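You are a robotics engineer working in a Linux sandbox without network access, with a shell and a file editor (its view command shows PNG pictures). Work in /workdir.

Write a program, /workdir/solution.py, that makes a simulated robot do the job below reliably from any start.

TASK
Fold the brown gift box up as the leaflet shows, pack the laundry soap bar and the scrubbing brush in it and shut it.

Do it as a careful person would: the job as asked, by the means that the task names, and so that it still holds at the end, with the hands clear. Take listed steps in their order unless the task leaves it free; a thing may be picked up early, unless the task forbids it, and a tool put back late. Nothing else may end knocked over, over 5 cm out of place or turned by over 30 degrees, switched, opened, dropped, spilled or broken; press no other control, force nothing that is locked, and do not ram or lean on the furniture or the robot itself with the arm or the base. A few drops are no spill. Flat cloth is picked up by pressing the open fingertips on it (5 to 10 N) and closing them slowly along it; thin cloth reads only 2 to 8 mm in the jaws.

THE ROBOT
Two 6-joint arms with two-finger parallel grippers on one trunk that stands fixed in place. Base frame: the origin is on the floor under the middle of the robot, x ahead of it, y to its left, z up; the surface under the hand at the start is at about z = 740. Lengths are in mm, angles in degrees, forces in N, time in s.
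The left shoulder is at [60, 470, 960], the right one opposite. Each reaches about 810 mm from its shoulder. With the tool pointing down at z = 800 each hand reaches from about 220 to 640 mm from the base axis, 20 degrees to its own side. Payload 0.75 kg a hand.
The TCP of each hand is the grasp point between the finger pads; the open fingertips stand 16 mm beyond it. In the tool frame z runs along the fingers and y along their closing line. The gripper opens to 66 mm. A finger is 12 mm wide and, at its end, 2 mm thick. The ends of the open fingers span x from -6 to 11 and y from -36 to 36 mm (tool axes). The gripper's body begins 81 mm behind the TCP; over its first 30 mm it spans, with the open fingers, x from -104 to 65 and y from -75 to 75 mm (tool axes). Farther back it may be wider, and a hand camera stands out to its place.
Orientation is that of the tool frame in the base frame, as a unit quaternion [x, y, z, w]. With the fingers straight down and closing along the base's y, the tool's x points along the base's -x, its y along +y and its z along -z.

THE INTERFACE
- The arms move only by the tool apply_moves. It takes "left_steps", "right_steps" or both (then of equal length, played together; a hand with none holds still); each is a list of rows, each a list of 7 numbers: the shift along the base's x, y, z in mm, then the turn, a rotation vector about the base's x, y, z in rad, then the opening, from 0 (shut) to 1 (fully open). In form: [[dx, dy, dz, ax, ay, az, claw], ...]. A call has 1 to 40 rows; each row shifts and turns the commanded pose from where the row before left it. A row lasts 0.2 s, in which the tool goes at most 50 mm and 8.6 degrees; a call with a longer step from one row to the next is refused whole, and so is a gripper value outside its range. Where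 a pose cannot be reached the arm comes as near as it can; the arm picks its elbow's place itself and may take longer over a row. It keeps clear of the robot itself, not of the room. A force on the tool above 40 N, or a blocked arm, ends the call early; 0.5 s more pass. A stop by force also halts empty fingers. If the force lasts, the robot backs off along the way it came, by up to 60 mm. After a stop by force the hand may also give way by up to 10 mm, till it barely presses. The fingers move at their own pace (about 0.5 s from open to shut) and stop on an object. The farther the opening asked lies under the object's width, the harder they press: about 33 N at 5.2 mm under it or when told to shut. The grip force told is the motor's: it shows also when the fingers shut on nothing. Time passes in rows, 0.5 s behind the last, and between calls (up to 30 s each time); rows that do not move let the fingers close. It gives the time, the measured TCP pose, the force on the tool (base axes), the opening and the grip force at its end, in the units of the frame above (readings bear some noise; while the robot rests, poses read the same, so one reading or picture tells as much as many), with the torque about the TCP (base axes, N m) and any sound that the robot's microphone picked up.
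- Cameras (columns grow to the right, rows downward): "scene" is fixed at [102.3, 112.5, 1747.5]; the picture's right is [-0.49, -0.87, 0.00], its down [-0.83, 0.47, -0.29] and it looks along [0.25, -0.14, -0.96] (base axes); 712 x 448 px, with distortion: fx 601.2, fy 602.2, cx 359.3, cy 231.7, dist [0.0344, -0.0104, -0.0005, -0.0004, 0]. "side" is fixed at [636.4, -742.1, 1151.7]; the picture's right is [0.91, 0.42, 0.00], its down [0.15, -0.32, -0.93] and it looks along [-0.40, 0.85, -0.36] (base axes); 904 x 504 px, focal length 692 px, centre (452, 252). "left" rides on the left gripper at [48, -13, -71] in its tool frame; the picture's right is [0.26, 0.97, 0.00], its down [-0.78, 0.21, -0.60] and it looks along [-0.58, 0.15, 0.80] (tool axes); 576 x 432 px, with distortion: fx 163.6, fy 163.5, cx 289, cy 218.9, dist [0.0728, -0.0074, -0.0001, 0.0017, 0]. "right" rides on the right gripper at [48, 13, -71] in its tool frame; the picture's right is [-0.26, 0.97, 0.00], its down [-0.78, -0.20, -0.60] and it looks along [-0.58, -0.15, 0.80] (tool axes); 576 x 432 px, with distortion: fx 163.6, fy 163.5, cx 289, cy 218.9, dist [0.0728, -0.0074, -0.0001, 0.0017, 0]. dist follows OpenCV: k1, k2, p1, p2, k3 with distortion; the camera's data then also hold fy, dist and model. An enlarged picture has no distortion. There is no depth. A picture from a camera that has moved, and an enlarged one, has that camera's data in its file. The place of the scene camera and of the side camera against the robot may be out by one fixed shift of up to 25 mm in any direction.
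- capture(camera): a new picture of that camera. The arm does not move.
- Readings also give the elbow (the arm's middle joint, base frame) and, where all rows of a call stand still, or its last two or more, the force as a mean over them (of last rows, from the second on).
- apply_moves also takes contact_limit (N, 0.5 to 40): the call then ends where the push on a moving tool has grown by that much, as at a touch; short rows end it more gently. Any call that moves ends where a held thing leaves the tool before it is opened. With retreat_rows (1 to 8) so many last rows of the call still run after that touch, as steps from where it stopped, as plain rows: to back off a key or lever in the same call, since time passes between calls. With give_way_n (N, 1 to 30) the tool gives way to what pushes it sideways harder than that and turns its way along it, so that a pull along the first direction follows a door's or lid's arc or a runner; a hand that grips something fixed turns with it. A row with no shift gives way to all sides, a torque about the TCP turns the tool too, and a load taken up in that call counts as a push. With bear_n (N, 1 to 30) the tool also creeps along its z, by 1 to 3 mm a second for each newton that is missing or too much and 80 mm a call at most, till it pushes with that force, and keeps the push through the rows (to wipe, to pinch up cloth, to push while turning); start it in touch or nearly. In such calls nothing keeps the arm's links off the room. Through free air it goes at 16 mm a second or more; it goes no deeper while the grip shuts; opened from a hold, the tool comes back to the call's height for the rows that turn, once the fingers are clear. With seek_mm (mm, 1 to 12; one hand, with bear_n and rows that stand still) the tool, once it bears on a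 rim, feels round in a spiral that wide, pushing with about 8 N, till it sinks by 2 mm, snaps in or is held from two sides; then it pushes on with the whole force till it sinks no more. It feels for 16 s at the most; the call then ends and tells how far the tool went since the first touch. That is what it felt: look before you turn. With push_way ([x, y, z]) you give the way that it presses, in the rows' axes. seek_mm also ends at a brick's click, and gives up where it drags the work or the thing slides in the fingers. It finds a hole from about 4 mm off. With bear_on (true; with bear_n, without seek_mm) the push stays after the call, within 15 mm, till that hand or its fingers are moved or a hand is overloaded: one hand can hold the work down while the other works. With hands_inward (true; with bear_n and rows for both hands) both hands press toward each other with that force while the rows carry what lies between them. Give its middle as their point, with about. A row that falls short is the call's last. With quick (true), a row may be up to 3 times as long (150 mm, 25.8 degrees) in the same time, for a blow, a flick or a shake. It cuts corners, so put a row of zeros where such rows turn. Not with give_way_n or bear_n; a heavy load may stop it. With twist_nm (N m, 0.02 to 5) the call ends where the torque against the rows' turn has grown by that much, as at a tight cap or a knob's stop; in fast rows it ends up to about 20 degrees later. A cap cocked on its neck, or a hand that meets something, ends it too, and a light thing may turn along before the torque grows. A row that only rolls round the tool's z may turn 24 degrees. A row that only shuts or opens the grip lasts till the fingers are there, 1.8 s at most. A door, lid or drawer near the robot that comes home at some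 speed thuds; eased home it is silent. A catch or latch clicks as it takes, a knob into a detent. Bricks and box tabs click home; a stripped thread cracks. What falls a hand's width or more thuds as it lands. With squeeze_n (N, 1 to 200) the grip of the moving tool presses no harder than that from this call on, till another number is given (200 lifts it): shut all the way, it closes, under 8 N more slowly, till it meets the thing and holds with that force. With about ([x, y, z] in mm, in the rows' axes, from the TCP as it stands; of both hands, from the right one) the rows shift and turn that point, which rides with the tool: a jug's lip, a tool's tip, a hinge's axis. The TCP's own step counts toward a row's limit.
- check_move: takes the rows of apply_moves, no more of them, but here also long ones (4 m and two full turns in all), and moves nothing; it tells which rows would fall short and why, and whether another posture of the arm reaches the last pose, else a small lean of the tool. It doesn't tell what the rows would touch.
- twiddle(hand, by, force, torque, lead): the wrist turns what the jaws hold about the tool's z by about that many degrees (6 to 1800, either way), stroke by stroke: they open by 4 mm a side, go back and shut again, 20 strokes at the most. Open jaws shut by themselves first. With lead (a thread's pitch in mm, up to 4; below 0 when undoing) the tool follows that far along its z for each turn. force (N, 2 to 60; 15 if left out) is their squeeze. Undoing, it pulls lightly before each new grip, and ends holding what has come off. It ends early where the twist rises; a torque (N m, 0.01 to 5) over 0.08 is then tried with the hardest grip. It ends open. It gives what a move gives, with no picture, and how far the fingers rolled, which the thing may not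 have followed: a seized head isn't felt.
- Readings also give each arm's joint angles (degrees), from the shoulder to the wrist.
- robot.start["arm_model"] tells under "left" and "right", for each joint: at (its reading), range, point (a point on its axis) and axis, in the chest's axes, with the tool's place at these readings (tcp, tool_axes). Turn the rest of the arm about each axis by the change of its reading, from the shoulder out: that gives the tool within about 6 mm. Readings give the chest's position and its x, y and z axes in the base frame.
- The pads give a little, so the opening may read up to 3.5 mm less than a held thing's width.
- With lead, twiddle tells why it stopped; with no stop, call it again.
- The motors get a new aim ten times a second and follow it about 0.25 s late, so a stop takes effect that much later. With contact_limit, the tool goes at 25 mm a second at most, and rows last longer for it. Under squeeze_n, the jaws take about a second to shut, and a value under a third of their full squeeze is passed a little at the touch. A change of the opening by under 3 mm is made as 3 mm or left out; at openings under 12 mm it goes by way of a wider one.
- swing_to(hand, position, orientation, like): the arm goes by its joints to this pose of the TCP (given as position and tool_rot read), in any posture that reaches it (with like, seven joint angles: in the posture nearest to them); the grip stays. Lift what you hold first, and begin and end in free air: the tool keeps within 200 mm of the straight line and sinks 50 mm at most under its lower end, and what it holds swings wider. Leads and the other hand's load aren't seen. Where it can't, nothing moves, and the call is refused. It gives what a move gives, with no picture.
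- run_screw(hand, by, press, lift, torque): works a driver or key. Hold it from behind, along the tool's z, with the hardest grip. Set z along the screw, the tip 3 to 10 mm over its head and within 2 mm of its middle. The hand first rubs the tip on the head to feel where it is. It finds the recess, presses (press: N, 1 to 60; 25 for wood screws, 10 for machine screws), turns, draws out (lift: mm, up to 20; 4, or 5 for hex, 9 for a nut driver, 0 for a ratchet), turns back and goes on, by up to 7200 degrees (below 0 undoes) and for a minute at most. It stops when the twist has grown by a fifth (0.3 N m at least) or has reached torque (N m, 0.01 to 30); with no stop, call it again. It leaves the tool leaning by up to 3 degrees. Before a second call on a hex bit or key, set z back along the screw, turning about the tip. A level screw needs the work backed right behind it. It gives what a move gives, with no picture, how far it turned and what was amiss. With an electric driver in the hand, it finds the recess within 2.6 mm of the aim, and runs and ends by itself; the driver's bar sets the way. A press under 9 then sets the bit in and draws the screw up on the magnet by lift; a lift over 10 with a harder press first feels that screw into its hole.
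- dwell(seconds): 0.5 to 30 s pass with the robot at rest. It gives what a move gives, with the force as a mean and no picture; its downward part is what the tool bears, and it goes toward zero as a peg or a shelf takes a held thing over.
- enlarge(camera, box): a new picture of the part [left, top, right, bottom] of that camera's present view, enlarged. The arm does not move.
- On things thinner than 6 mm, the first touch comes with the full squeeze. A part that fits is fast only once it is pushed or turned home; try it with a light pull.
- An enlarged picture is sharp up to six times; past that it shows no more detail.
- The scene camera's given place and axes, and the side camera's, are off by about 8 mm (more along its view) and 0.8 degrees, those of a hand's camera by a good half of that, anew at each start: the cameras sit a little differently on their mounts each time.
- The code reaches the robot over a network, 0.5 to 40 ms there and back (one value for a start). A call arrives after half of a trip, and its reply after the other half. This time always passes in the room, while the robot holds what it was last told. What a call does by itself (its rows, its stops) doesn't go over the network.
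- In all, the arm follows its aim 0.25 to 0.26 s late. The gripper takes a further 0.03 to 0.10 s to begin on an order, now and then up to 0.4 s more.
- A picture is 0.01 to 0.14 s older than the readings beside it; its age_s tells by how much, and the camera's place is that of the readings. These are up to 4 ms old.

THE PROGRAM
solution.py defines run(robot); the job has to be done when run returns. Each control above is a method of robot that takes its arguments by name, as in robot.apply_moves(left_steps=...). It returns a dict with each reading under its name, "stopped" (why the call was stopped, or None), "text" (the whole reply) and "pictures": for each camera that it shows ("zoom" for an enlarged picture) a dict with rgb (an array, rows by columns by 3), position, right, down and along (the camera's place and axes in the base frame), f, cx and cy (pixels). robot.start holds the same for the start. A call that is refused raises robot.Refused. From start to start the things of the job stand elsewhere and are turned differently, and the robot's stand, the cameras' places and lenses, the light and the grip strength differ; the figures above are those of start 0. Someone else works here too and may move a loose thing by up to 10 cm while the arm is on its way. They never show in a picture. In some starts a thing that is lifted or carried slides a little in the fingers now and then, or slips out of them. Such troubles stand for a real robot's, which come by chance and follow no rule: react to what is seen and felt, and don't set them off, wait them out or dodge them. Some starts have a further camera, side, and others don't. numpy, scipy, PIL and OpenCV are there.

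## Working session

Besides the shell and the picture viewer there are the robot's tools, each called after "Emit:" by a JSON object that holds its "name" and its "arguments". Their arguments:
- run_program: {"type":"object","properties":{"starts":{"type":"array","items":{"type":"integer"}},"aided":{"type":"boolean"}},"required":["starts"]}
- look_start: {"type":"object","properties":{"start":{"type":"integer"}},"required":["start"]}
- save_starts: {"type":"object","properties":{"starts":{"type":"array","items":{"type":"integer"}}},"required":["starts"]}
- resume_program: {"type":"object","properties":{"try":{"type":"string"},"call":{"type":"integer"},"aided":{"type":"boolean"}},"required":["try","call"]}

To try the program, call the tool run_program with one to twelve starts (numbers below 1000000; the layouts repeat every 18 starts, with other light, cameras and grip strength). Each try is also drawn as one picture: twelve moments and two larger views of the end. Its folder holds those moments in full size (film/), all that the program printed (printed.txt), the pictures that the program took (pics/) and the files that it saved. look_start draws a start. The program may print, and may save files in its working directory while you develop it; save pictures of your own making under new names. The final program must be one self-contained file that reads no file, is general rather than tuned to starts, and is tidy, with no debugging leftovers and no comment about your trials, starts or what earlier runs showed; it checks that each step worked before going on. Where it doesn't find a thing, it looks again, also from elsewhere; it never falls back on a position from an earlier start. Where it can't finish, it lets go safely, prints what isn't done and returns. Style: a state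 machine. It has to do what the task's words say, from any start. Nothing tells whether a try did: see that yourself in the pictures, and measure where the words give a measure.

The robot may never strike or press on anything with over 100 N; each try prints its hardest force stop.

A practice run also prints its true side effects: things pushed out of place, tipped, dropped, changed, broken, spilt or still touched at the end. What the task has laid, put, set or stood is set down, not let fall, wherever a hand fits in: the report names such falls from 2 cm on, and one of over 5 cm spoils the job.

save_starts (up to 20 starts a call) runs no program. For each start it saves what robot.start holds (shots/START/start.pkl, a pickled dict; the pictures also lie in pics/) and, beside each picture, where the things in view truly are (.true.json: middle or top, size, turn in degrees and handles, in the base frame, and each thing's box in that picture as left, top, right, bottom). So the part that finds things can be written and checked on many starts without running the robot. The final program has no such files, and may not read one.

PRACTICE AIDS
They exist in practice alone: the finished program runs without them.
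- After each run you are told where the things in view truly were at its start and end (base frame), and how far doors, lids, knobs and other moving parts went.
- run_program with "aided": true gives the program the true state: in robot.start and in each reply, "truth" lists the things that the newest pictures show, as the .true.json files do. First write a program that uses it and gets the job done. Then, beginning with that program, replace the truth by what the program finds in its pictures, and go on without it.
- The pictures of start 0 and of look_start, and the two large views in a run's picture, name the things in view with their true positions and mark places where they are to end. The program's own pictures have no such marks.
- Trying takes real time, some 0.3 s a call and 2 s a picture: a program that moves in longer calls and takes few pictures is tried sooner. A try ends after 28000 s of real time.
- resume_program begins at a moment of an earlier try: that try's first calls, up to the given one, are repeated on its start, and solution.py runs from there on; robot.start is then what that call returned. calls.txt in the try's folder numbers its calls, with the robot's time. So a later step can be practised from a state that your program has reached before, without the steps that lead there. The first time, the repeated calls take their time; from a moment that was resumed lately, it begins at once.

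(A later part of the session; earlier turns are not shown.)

```bash
cd /workdir; cat src/m4_vision.py
```

```text
# ---------------------------------------------------------------- seeing the box

class View:
    """One picture. Cardboard stands out by its `tone`, the log of red over blue, whatever the light."""

    def __init__(self, source, picture, reading=None):
        self.source, self.reading = source, reading
        axes = np.stack([picture[key] for key in ("right", "down", "along")], 1)
        self.camera = self.given = Frame(Rotation.from_matrix(axes).as_matrix(), np.array(picture["position"], float))
        self.focal = np.array([picture["f"], picture.get("fy", picture["f"])])
        self.centre = np.array([picture["cx"], picture["cy"]])
        self.lens = np.array(picture.get("dist", np.zeros(5)), float)
        log = np.log(cv2.GaussianBlur(np.float32(picture["rgb"]), (0, 0), 0.7) + 8)
        lit = log.max(-1) > np.percentile(log[..., 0], 85) - 1.15
        self.maps = np.dstack([log[..., 0] - log[..., 2], log.mean(-1), cv2.erode(np.float32(lit), np.ones((3, 3)))])

    def gain(self, square):
        return 1 + square * (self.lens[0] + square * (self.lens[1] + square * self.lens[4]))

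    def project(self, points):
        """The pixels of points in the base frame; far outside the picture for what the lens cannot show."""
        local = (points - self.camera.origin) @ self.camera.rot
        x, y = (local[..., i] / np.maximum(local[..., 2], 1e-3) for i in (0, 1))
        square = np.minimum(x * x + y * y, 5.0)
        gain, (p1, p2) = self.gain(square), self.lens[2:4]
        bent = np.stack([x * gain + 2 * p1 * x * y + p2 * (square + 2 * x * x),
                         y * gain + 2 * p2 * x * y + p1 * (square + 2 * y * y)], -1)
        return np.where(square[..., None] < 5, self.centre + self.focal * bent, -9999.0)

    def sample(self, pixels):
        """Tone, lightness and whether they can be trusted, at an array of pixels."""
        flat = np.float32(pixels).reshape(-1, 2)
        padded = np.pad(flat, ((0, -len(flat) % 512 or 512), (0, 0))).reshape(-1, 512, 2)
        found = cv2.remap(self.maps, padded, None, cv2.INTER_LINEAR, borderMode=cv2.BORDER_CONSTANT)
        return found.reshape(-1, 3)[:len(flat)].reshape(*pixels.shape[:-1], 3)

    def mask(self, balls, radii, blocks):
        """Leaves out of the picture these spheres and these cuboids, each given as a frame and two corners."""
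        height, width = self.maps.shape[:2]
        bent = (np.dstack(np.meshgrid(np.arange(1.5, width, 4), np.arange(1.5, height, 4))) - self.centre) / self.focal
        straight = bent
        for _ in range(6):
            straight = bent / self.gain(np.minimum((straight * straight).sum(-1, keepdims=True), 5))
        rays = unit(np.dstack([straight, np.ones(straight.shape[:2])])) @ self.camera.rot.T
        balls = balls - self.camera.origin
        reach = np.linalg.norm(balls, axis=1)
        apart = reach > radii + 8
        hidden = (rays @ balls[apart].T > np.sqrt(reach[apart] ** 2 - radii[apart] ** 2)).any(-1)
        for frame, low, high in blocks:
            eye, way = frame.inverse()(self.camera.origin), rays @ frame.rot + 1e-9
            near, far = np.sort([(low - eye) / way, (high - eye) / way], 0)
            hidden |= np.maximum(near.max(-1), 0) < far.min(-1)
        self.maps[..., 2] *= cv2.resize(np.float32(~hidden), (width, height))


class Outline:
    """The panels as convex slabs, and their outlines cut into short straight pieces, on the flat blank."""
    PIECE = 17.0

    def __init__(self):
        self.names = list(PANELS)
        self.planes = np.tile([0.0, 0.0, 1.0, BOARD], (len(PANELS), 10, 1))
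        self.planes[:, -1] = 0, 0, -1, 0
        pieces = []
        for number, panel in enumerate(PANELS.values()):
            corners = np.pad(panel.outline, ((0, 0), (0, 1)))
            for edge, (a, b) in enumerate(zip(corners, np.roll(corners, 1, 0))):
                out = unit(np.cross(b - a, Z))
                out *= np.sign(out @ (a - corners.mean(0)))
                self.planes[number, edge] = *out, out @ a
                count = int(np.ceil(np.linalg.norm(b - a) / self.PIECE))
                pieces += [(number, a + (b - a) * (i + 0.5) / count, (b - a) / count, out) for i in range(count)]
        self.panel, self.middle, self.span, self.out = map(np.array, zip(*pieces))
        tabs = (self.middle[:, 1] < -195) & (abs(abs(self.middle[:, 0]) - 52) < 16)
        self.middle[tabs] -= Y * 2.4
        self.carries = np.array([[crease in lineage(name) for crease in CREASES] for name in PANELS])

    def posed(self, box, angles):
        """The rotations and origins of all panels in the base frame."""
        frames = panel_frames(angles)
        return (box.rot @ np.array([frames[name].rot for name in self.names]),
                box(np.array([frames[name].origin for name in self.names])))

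    def first_hit(self, rots, origins, eye, points):
        """How far beyond each point the ray from the eye first meets a panel, and which one."""
        normals = self.planes[..., :3] @ np.swapaxes(rots, 1, 2)
        gaps = self.planes[..., 3] - (normals * (eye - origins)[:, None]).sum(-1)
        rates = (unit(points - eye) @ normals.reshape(-1, 3).T).reshape(-1, *gaps.shape) + 1e-12
        enter = np.where(rates < 0, gaps / rates, 0).max(-1)
        leave = np.where(rates > 0, gaps / rates, np.inf).min(-1)
        hits = np.where(enter < leave, enter, np.inf)
        return hits.min(-1) - np.linalg.norm(points - eye, axis=-1), hits.argmin(-1)

    def contours(self, view, rots, origins, among=None):
        """The pieces of outline that the camera sees against the table or against cardboard well behind them."""
        chosen = np.arange(len(self.panel)) if among is None else np.flatnonzero(among[self.panel])
        panel, eye = self.panel[chosen], view.camera.origin
        middle, span, out = ((rots[panel] @ part[chosen, :, None])[..., 0] for part in (self.middle, self.span, self.out))
        up, middle = rots[panel, :, 2], middle + origins[panel]
        sight = eye - middle - up * BOARD / 2
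        above, before = (sight * up).sum(-1, keepdims=True), (sight * out).sum(-1, keepdims=True)
        on_top = (above > 0) != (before > 0)
        middle = middle + up * BOARD * on_top
        across = unit(out * abs(above) + up * abs(before) * (2 * on_top - 1))
        stride = view.project(middle + across) - view.project(middle)
        seen = np.flatnonzero(view.sample(view.project(middle + across))[:, 1] > 0)
        behind, backing = self.first_hit(rots, origins, eye, middle[seen] + across[seen] * 2.5)
        inside, _ = self.first_hit(rots, origins, eye, middle[seen] - across[seen] * 0.7)
        flush = (abs(((middle[seen] - origins[backing]) * rots[backing, :, 2]).sum(-1)) < 7) & (behind < np.inf)
        kept = (behind > 7) & (inside > -9) & ~flush
        seen = seen[kept]
        return Contours(panel[seen], middle[seen], span[seen], across[seen], stride[seen], np.isinf(behind[kept]))


@dataclass
class Contours:
    """Pieces of the box's contours in one view. `across` points away from the cardboard; `stride` is a mm of it in pixels."""
    panel: np.ndarray
    middle: np.ndarray
    span: np.ndarray
    across: np.ndarray
    stride: np.ndarray
    bare: np.ndarray

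    @property
    def scale(self):
        return np.linalg.norm(self.stride, axis=-1)

    def evidence(self, view, reach):
        """How much it looks like such a contour, from 0 to 1, at each pixel up to `reach` from where it should be."""
        points = view.project(self.middle[:, None] + self.span[:, None] * np.linspace(-0.4, 0.4, 5)[:, None])
        steps = np.arange(-reach - 2, reach + 3)[:, None] * unit(self.stride)[:, None, None]
        found = view.sample(points[:, :, None] + steps)
        profile, trusted = found.mean(1), found[..., 2].mean(1) > 0.7
        drop = (profile[:, :-4] + profile[:, 1:-3] - profile[:, 3:-1] - profile[:, 4:]) / 2
        strength = np.where(self.bare[:, None], np.maximum(drop[..., 0], 0) / 0.15, abs(drop[..., 1]) / 0.2)
        return strength ** 2 / (1 + strength ** 2), trusted[:, :-4] & trusted[:, 4:], strength

    def offsets(self, view, spread):
        """How far out each piece is seen, in mm, and how sure that is. `spread` is the doubt beforehand, in pixels."""
        reach = int(min(40, 2.5 * spread.max(initial=0) + 2))
        likeness, trusted, strength = self.evidence(view, reach)
        peaks = (strength[:, 1:-1] >= strength[:, :-2]) & (strength[:, 1:-1] > strength[:, 2:]) & trusted[:, 1:-1]
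        steps = np.arange(1 - reach, reach)
        scores = np.where(peaks, likeness[:, 1:-1] ** 2 * np.exp(-0.5 * (steps / spread[:, None]) ** 2), 0)
        best, rows = scores.argmax(1), np.arange(len(scores))
        low, top, high = (strength[rows, best + i] for i in range(3))
        shift = steps[best] + 0.5 * (high - low) / np.maximum(2 * top - low - high, 1e-6)
        return shift / self.scale, scores.max(1) / (scores.sum(1) + 0.06)

    def support(self, view, slack):
        """For each piece, from -1 to 1, whether the picture shows it within `slack` mm; 0 where it cannot tell."""
        likeness, trusted, _ = self.evidence(view, 4)
        near = np.exp(-0.5 * (np.arange(-4, 5) / (1.0 + slack * self.scale[:, None])) ** 4)
        length = np.linalg.norm(view.project(self.middle + self.span) - view.project(self.middle), axis=-1)
        weight = trusted[:, 4] * np.minimum(length / 12, 1) * np.where(self.bare, 1, 0.7)
        return weight * np.clip(3 * ((likeness * trusted * near).max(1) - 0.42), -1, 1), weight


OUTLINE = Outline()


class Ground:
    """A view laid onto the table top: how much warmer and how much lighter than the table each cell looks."""
    CELL = 4.0
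    CORNER = np.array([40.0, -660.0])
    SHAPE = (220, 330)

    def __init__(self, view):
        self.eye = view.camera.origin
        self.cells = self.CORNER + self.CELL * np.moveaxis(np.indices(self.SHAPE), 0, -1)
        tone, light, trust = np.moveaxis(view.sample(view.project(np.dstack([self.cells, np.full(self.SHAPE, TABLE_Z)]))), -1, 0)
        self.known = (trust > 0.9) & (np.linalg.norm(self.cells - self.eye[:2], axis=-1) < 4 * (self.eye[2] - TABLE_Z))
        middle = self.known & (abs(self.cells - (450, 0)) < (230, 450)).all(-1)
        self.known &= middle.sum() > 500
        grey = np.percentile(tone[middle], 18) if self.known.any() else 0.0
        self.warmth = tone - grey
        self.lightness = light - (np.median(light[middle & (abs(self.warmth) < 0.08)]) if self.known.any() else 0.0)

    def rising(self, values, low, high):
        """-1 up to `low`, 1 from `high` on, 0 where the cell was not seen."""
        return np.float32(np.interp(values, (low, high), (-1, 1)) * self.known)

    def cover(self, solids, shape, corner):
        """Which cells of a map with that corner are hidden by convex solids, given by their corners."""
        covered = np.zeros(shape, np.uint8)
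        for corners in solids:
            scale = (self.eye[2] - TABLE_Z) / np.maximum(self.eye[2] - corners[:, 2:], 100)
            shadow = (self.eye[:2] + (corners[:, :2] - self.eye[:2]) * scale - corner) / self.CELL
            cv2.fillConvexPoly(covered, cv2.convexHull(np.int32(shadow[:, ::-1] * 8)), 1, cv2.LINE_8, 3)
        return covered

    def leave_out(self, solids, margin=8):
        grown = np.ones((2 * int(margin / self.CELL) + 1,) * 2)
        self.known &= cv2.dilate(self.cover(solids, self.SHAPE, self.CORNER), grown) == 0

    def match(self, likeness, place, solids, rim):
        """How well solids that stand at `place` would fit at each cell instead."""
        extent = abs(np.vstack(solids) - (*place[:2], TABLE_Z)).max(0)
        half = int(min(130, (extent[:2].max() + extent[2] + 2.5 * rim) / self.CELL))
        shape = self.cover(solids, (2 * half + 1, 2 * half + 1), place[:2] - half * self.CELL)
        template = shape - cv2.GaussianBlur(np.float32(shape), (0, 0), rim / self.CELL)
        return cv2.matchTemplate(np.pad(likeness, half), template, cv2.TM_CCORR) / (abs(template).sum() + 1e-6)


def best_place(grounds, likenesses, solids, near, reach, yaws, rim):
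    """The place on the table, within reach of `near`, where solids fit best, and how well they fit there."""
    allowed = np.linalg.norm(grounds[0].cells - near[:2], axis=-1) < reach
    best = (-np.inf, None)
    for yaw in yaws:
        frame = on_table([*near[:2], yaw])
        fit = sum(ground.match(likeness, near, [frame(corners) for corners in solids], rim)
                  for ground, likeness in zip(grounds, likenesses))
        cell = np.unravel_index(np.where(allowed, fit, -np.inf).argmax(), fit.shape)
        if fit[cell] > best[0]:
            best = (fit[cell], np.array([*grounds[0].cells[cell], yaw]))
    return best


def slabs(angles):
    """The corners of each panel, in the box frame."""
    return [frame(np.pad(PANELS[name].outline, ((0, 0), (0, 1)), constant_values=BOARD))
            for name, frame in panel_frames(angles).items()]


def block(name):
    """The corners of a loose thing, from the middle of its foot."""
    return np.array(list(itertools.product((-0.5, 0.5), (-0.5, 0.5), (0, 1)))) * SIZES[name]


def find_edge(grounds, near):
    """The table's edge next to the robot: a line with floor on this side of it and table on the other."""
    cells = grounds[0].cells
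    floor = sum(np.interp(ground.warmth, (0.07, 0.17), (-1, 1)) * ground.known for ground in grounds)
    floor = np.clip(floor + 0.15 * (cells[..., 0] < 200), -1, 1) * (np.linalg.norm(cells - near[:2], axis=-1) < 480)
    best = (-np.inf, None)
    for yaw in range(-64, 65, 2):
        depth = np.clip(cells @ (cosd(yaw), sind(yaw)) / Ground.CELL + 20, 0, None).astype(int)
        both, table = (np.cumsum(np.bincount(depth.ravel(), part.ravel())) for part in (floor, np.minimum(floor, 0)))
        lines = np.arange(40, 20 + near[:2] @ (cosd(yaw), sind(yaw)) / Ground.CELL, dtype=int)
        gains = 2 * both[lines] - both[lines - 15] - both[lines + 6] + table[lines]
        if len(lines) and gains.max() > best[0]:
            best = (gains.max(), on_table([*(turn(Z, yaw)[:2, 0] * Ground.CELL * (lines[gains.argmax()] - 19)), yaw]))
    return best[1]


def find_leaflet(grounds, edge, near):
    """The foot of the leaflet, a light board that leans back, and how well it fits."""
    likenesses = [ground.rising(cv2.morphologyEx(ground.lightness, cv2.MORPH_CLOSE, np.ones((7, 7))), 0.12, 0.32)
                  for ground in grounds]
    place = np.array([*(near[:2] + edge.rot[:2, 0] * 300), edge.flat()[2]])
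    for reach, turns in ((260, range(-30, 31, 6)), (50, range(-6, 7, 2))):
        fit, place = best_place(grounds, likenesses, [LEAFLET], place, reach, place[2] + np.array(turns), 25)
    return fit, on_table(place)


def find_thing(name, grounds, near, reach):
    """Where the blue and white soap bar or the wooden brush lies, and how well it fits."""
    if name == "brush":
        likenesses = [ground.rising(np.maximum(ground.warmth, -ground.lightness - 0.4), 0.25, 0.5) for ground in grounds]
    else:
        likenesses = [ground.rising(np.maximum(-ground.warmth, ground.lightness - abs(ground.warmth)), 0.15, 0.4)
                      for ground in grounds]
    place = np.array([*near[:2], 0.0])
    for reach, turns in ((reach, range(0, 180, 12)), (30, range(-12, 13, 3))):
        fit, place = best_place(grounds, likenesses, [block(name)], place, reach, place[2] + np.array(turns), 9)
    return fit, on_table(place)


def twist(before, after):
    """The small motion from one frame to another, as the shift of the base's origin and the turn."""
    spin = to_rotvec(after.rot @ before.rot.T)
    return np.append(after.origin - before.origin - np.cross(spin, before.origin), spin)


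FINGER_OUTLINE = np.array([(15.6, 17.5, -20), (8.75, 0.3, 16.4), (-1.25, 0, 15.6), (-17.7, 4.5, -30)])


class Sight:
    """A Kalman filter over the box's place, its creases, and how the arms and the cameras truly stand."""
    PART = {"box": slice(0, 3), "angles": slice(3, 17), "left": slice(17, 35), "right": slice(35, 53), "scene": slice(53, 59)}
    DRIFT = np.concatenate([[0.3, 0.3, 0.1], np.full(14, 0.5), Calibration.DRIFT, Calibration.DRIFT, [0.3] * 3, [0.01] * 3])

    def __init__(self):
        self.state = np.zeros(len(self.DRIFT))
        self.cov = np.diag(np.concatenate([self.DRIFT[:17], Calibration.SPREAD, Calibration.SPREAD, [14] * 3, [0.6] * 3]) ** 2)

    @property
    def box(self):
        return on_table(self.state[:3])

    @property
    def angles(self):
        return dict(zip(CREASES, self.state[self.PART["angles"]].tolist()))

    def calibration(self, hand):
        return Calibration(hand, self.state[self.PART[hand]])

    def assume(self, index, values, spreads):
        """Forgets what was known of a part of the state, and takes these values for it."""
        index = np.atleast_1d(np.arange(len(self.state))[index])
        self.state[index], self.cov[index], self.cov[:, index] = values, 0, 0
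        self.cov[index, index] = np.square(spreads)

    def loosen(self, slid):
        self.cov[:3, :3] += np.diag([slid, slid, slid / 2.5]) ** 2

    def assume_angle(self, name, angle, spread):
        self.assume(3 + CREASES.index(name), angle, spread)

    def camera(self, view, change=0.0):
        values = self.state[self.PART[view.source]] + change
        if view.source not in HANDS:
            return nudged(view.given, values)
        calibration = Calibration(view.source, values)
        return calibration.camera(calibration.true_pose(view.reading))

    def camera_twists(self, view):
        steps = np.eye(len(self.state[self.PART[view.source]])) * 0.05
        return np.array([twist(self.camera(view), self.camera(view, step)) for step in steps]).T / 0.05

    def box_twists(self, rots, origins):
        """How a unit of each of the box's coordinates, and a degree of each crease, move what they carry."""
        points, axes = (np.array(part)[..., None] for part in zip(*map(crease_axis, CREASES)))
        points = np.vstack([self.box.origin, (rots[1:] @ points)[..., 0] + origins[1:]])
        axes = np.radians(np.vstack([Z, (rots[1:] @ axes)[..., 0]]))
        return np.vstack([np.eye(6)[:2], np.hstack([np.cross(points, axes), axes])]).T

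    def refine(self, views, among=None, rounds=7):
        """Takes in what the views show of the contours of the panels, looking ever closer round where they should be."""
        start, prior = self.state.copy(), self.cov + np.diag(self.DRIFT ** 2)
        firmness, cov = np.linalg.inv(prior), 0.0
        twists = [self.camera_twists(view) for view in views]
        for width in 0.55 ** np.arange(rounds):
            posed_panels, found = OUTLINE.posed(self.box, self.angles), []
            box_twists = self.box_twists(*posed_panels)
            for view, camera_twists in zip(views, twists):
                view.camera = self.camera(view)
                contours = OUTLINE.contours(view, *posed_panels, among)
                wrenches = np.hstack([contours.across, np.cross(contours.middle, contours.across)])
                rows = np.zeros((len(wrenches), len(start)))
                rows[:, :17] = wrenches @ box_twists
                rows[:, 3:17] *= OUTLINE.carries[contours.panel]
                rows[:, self.PART[view.source]] = -wrenches @ camera_twists
                doubt = np.sqrt((rows @ (prior * width ** 2 + cov) * rows).sum(1))
                offsets, sure = contours.offsets(view, doubt * contours.scale + 1.2)
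                noise = (0.6 / contours.scale) ** 2 + np.where(contours.bare, 0.6, 1.5) ** 2 + (doubt / 4) ** 2
                found.append((rows, offsets, sure, noise))
            rows, offsets, sure, noise = map(np.concatenate, zip(*found))
            weights = sure / noise
            for _ in range(5):
                cov = np.linalg.inv(firmness + rows.T @ (rows * weights[:, None]))
                change = cov @ (rows.T @ (weights * offsets) - firmness @ (self.state - start))
                weights = sure / (noise + (offsets - rows @ change) ** 2)
            self.state = self.state + change
        self.cov = cov
        for view in views:
            view.camera = self.camera(view)

    def support(self, views, angles, among=None, slack=1.0):
        """For each panel, how much speaks for its contours on balance, and how much of them is in view."""
        posed_panels, sums = OUTLINE.posed(self.box, angles), np.zeros((2, len(PANELS)))
        for view in views:
            contours = OUTLINE.contours(view, *posed_panels, among)
            sums += [np.bincount(contours.panel, part, len(PANELS)) for part in contours.support(view, slack)]
        return sums

    def see_fingers(self, view):
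        """Finds how a hand's camera sits on its mount from the dark outlines of the open fingers."""
        corners = np.array([(FINGER_OUTLINE + Y * view.reading.width / 2) * (1, finger, 1) for finger in (1, -1)])
        points = corners[:, :-1, None] + np.diff(corners, axis=1)[:, :, None] * np.linspace(0.2, 0.8, 6)[:, None]
        values, firmness = np.zeros(6), np.diag(Calibration.SPREAD[Calibration.MOUNT] ** -2)

        def pixels(mount):
            view.camera = Calibration(view.source, np.append(np.zeros(12), mount)).mount
            return view.project(points)

        for reach in (22, 9, 7, 5, 5):
            at = pixels(values)
            out = unit(at[:, :, -1] - at[:, :, 0])[:, :, None, ::-1] * (1, -1)
            out = out * np.sign(((at - at[:, ::2].mean((1, 2))[:, None, None]) * out).sum(-1).mean(-1))[..., None, None]
            steps = np.arange(-reach, reach, 0.5)
            light = view.sample(at[..., None, :] + steps[:, None] * out[..., None, :])[..., 1]
            rise = light[..., 4:] - light[..., :-4]
            near = abs(steps - steps[rise.argmax(-1) + 2][..., None] - 0.5) < 3
            slope = np.maximum(np.gradient(np.exp(light), axis=-1), 0) * near + 1e-9
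            offsets, sure = (slope @ steps / slope.sum(-1)).ravel(), rise.max(-1) > 0.5
            sure[:, 1] &= reach < 8
            rows = np.array([((pixels(values + step) - at) * out).sum(-1).ravel() for step in np.eye(6) * 0.1]).T / 0.1
            change = np.zeros(6)
            for misfit in (20, reach / 3, reach / 6, reach / 6):
                weights = 2 * sure.ravel() / (1 + ((offsets - rows @ change) / misfit) ** 2)
                cov = np.linalg.inv(firmness + rows.T @ (rows * weights[:, None]))
                change = cov @ (rows.T @ (weights * offsets) - firmness @ values)
            values = values + change
        mount = slice(self.PART[view.source].stop - 6, self.PART[view.source].stop)
        self.assume(mount, values, 0)
        self.cov[mount, mount] = 1.5 * cov
        view.camera = self.camera(view)

    def search_box(self, views, near, reach, turn_by):
        """Looks for the box all over a part of the table."""
        grounds = [Ground(view) for view in views]
        likenesses = [ground.rising(ground.warmth, 0.2, 0.45) for ground in grounds]
        yaws = near[2] + np.arange(-turn_by, turn_by + 1, 5)
        self.assume(self.PART["box"], best_place(grounds, likenesses, slabs(self.angles), near, reach, yaws, 14)[1], (8, 8, 2.5))

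    def agreement(self, views, among=None):
        """From -1 to 1, how well the views show the box as it is taken to be."""
        support, weight = self.support(views, self.angles, among).sum(1)
        return support / (weight + 4)

    def try_refine(self, views, among=None):
        """Refines, but goes back to what was known before if the views do not agree with the outcome."""
        before = self.state.copy(), self.cov.copy()
        self.refine(views, among)
        if self.agreement(views, among) > 0.35:
            return True
        self.state, self.cov = before
        for view in views:
            view.camera = self.camera(view)
        return False

    def scan(self, views, among, names, choices, margin):
        """Takes that one of these settings of some creases which the views show best, by a margin over the present one."""
        angles = self.angles
        choices = np.vstack([[angles[name] for name in names], choices])
        scores = np.array([self.support(views, {**angles, **dict(zip(names, choice))}, among, 1.5)[0].sum() for choice in choices])
        best = np.argmax(scores - margin * np.minimum(abs(choices - choices[0]).sum(1) / 15, 1))
        if best:
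            for name, angle in zip(names, choices[best]):
                self.assume_angle(name, angle, 3.0)

    def track(self, views, doubtful):
        """Finds the box in new views, and the angles of the creases named and of any others that do not fit."""
        def carried(creases):
            return OUTLINE.carries[:, np.isin(CREASES, list(creases))].any(1)

        place = self.state[:3].copy()
        self.loosen(5.0)
        for reach, turn_by in ((40, 15), (170, 45), (500, 180), (None, None)):
            if self.try_refine(views, ~carried(doubtful)):
                break
            if reach is None:
                self.assume(self.PART["box"], place, (5, 5, 2.5))
                raise Trouble("the box is not to be seen")
            self.search_box(views, place, reach, turn_by)
        for name in CREASES:
            among = carried([name]) & ~carried(other for other in doubtful if name in lineage(other)[1:])
            support, weight = self.support(views, self.angles, among, 1.5).sum(1)
            if name == "wall top" or not (name in doubtful or support < 0.2 * weight - 1):
                continue
            names, choices = [name], np.arange(-48 if name in EARS else 0, 121, 3)[:, None]
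            if name == "inner wall":
                names, choices = ROLL[1:], [(part * bend, bend - part * bend) for bend in range(0, 181, 5) for part in (0.1, 0.3, 0.5)]
            self.scan(views, among, names, choices, 1.5 if name in doubtful else 5.0)
        if not self.try_refine(views):
            raise Trouble("the box does not look as it should")
```

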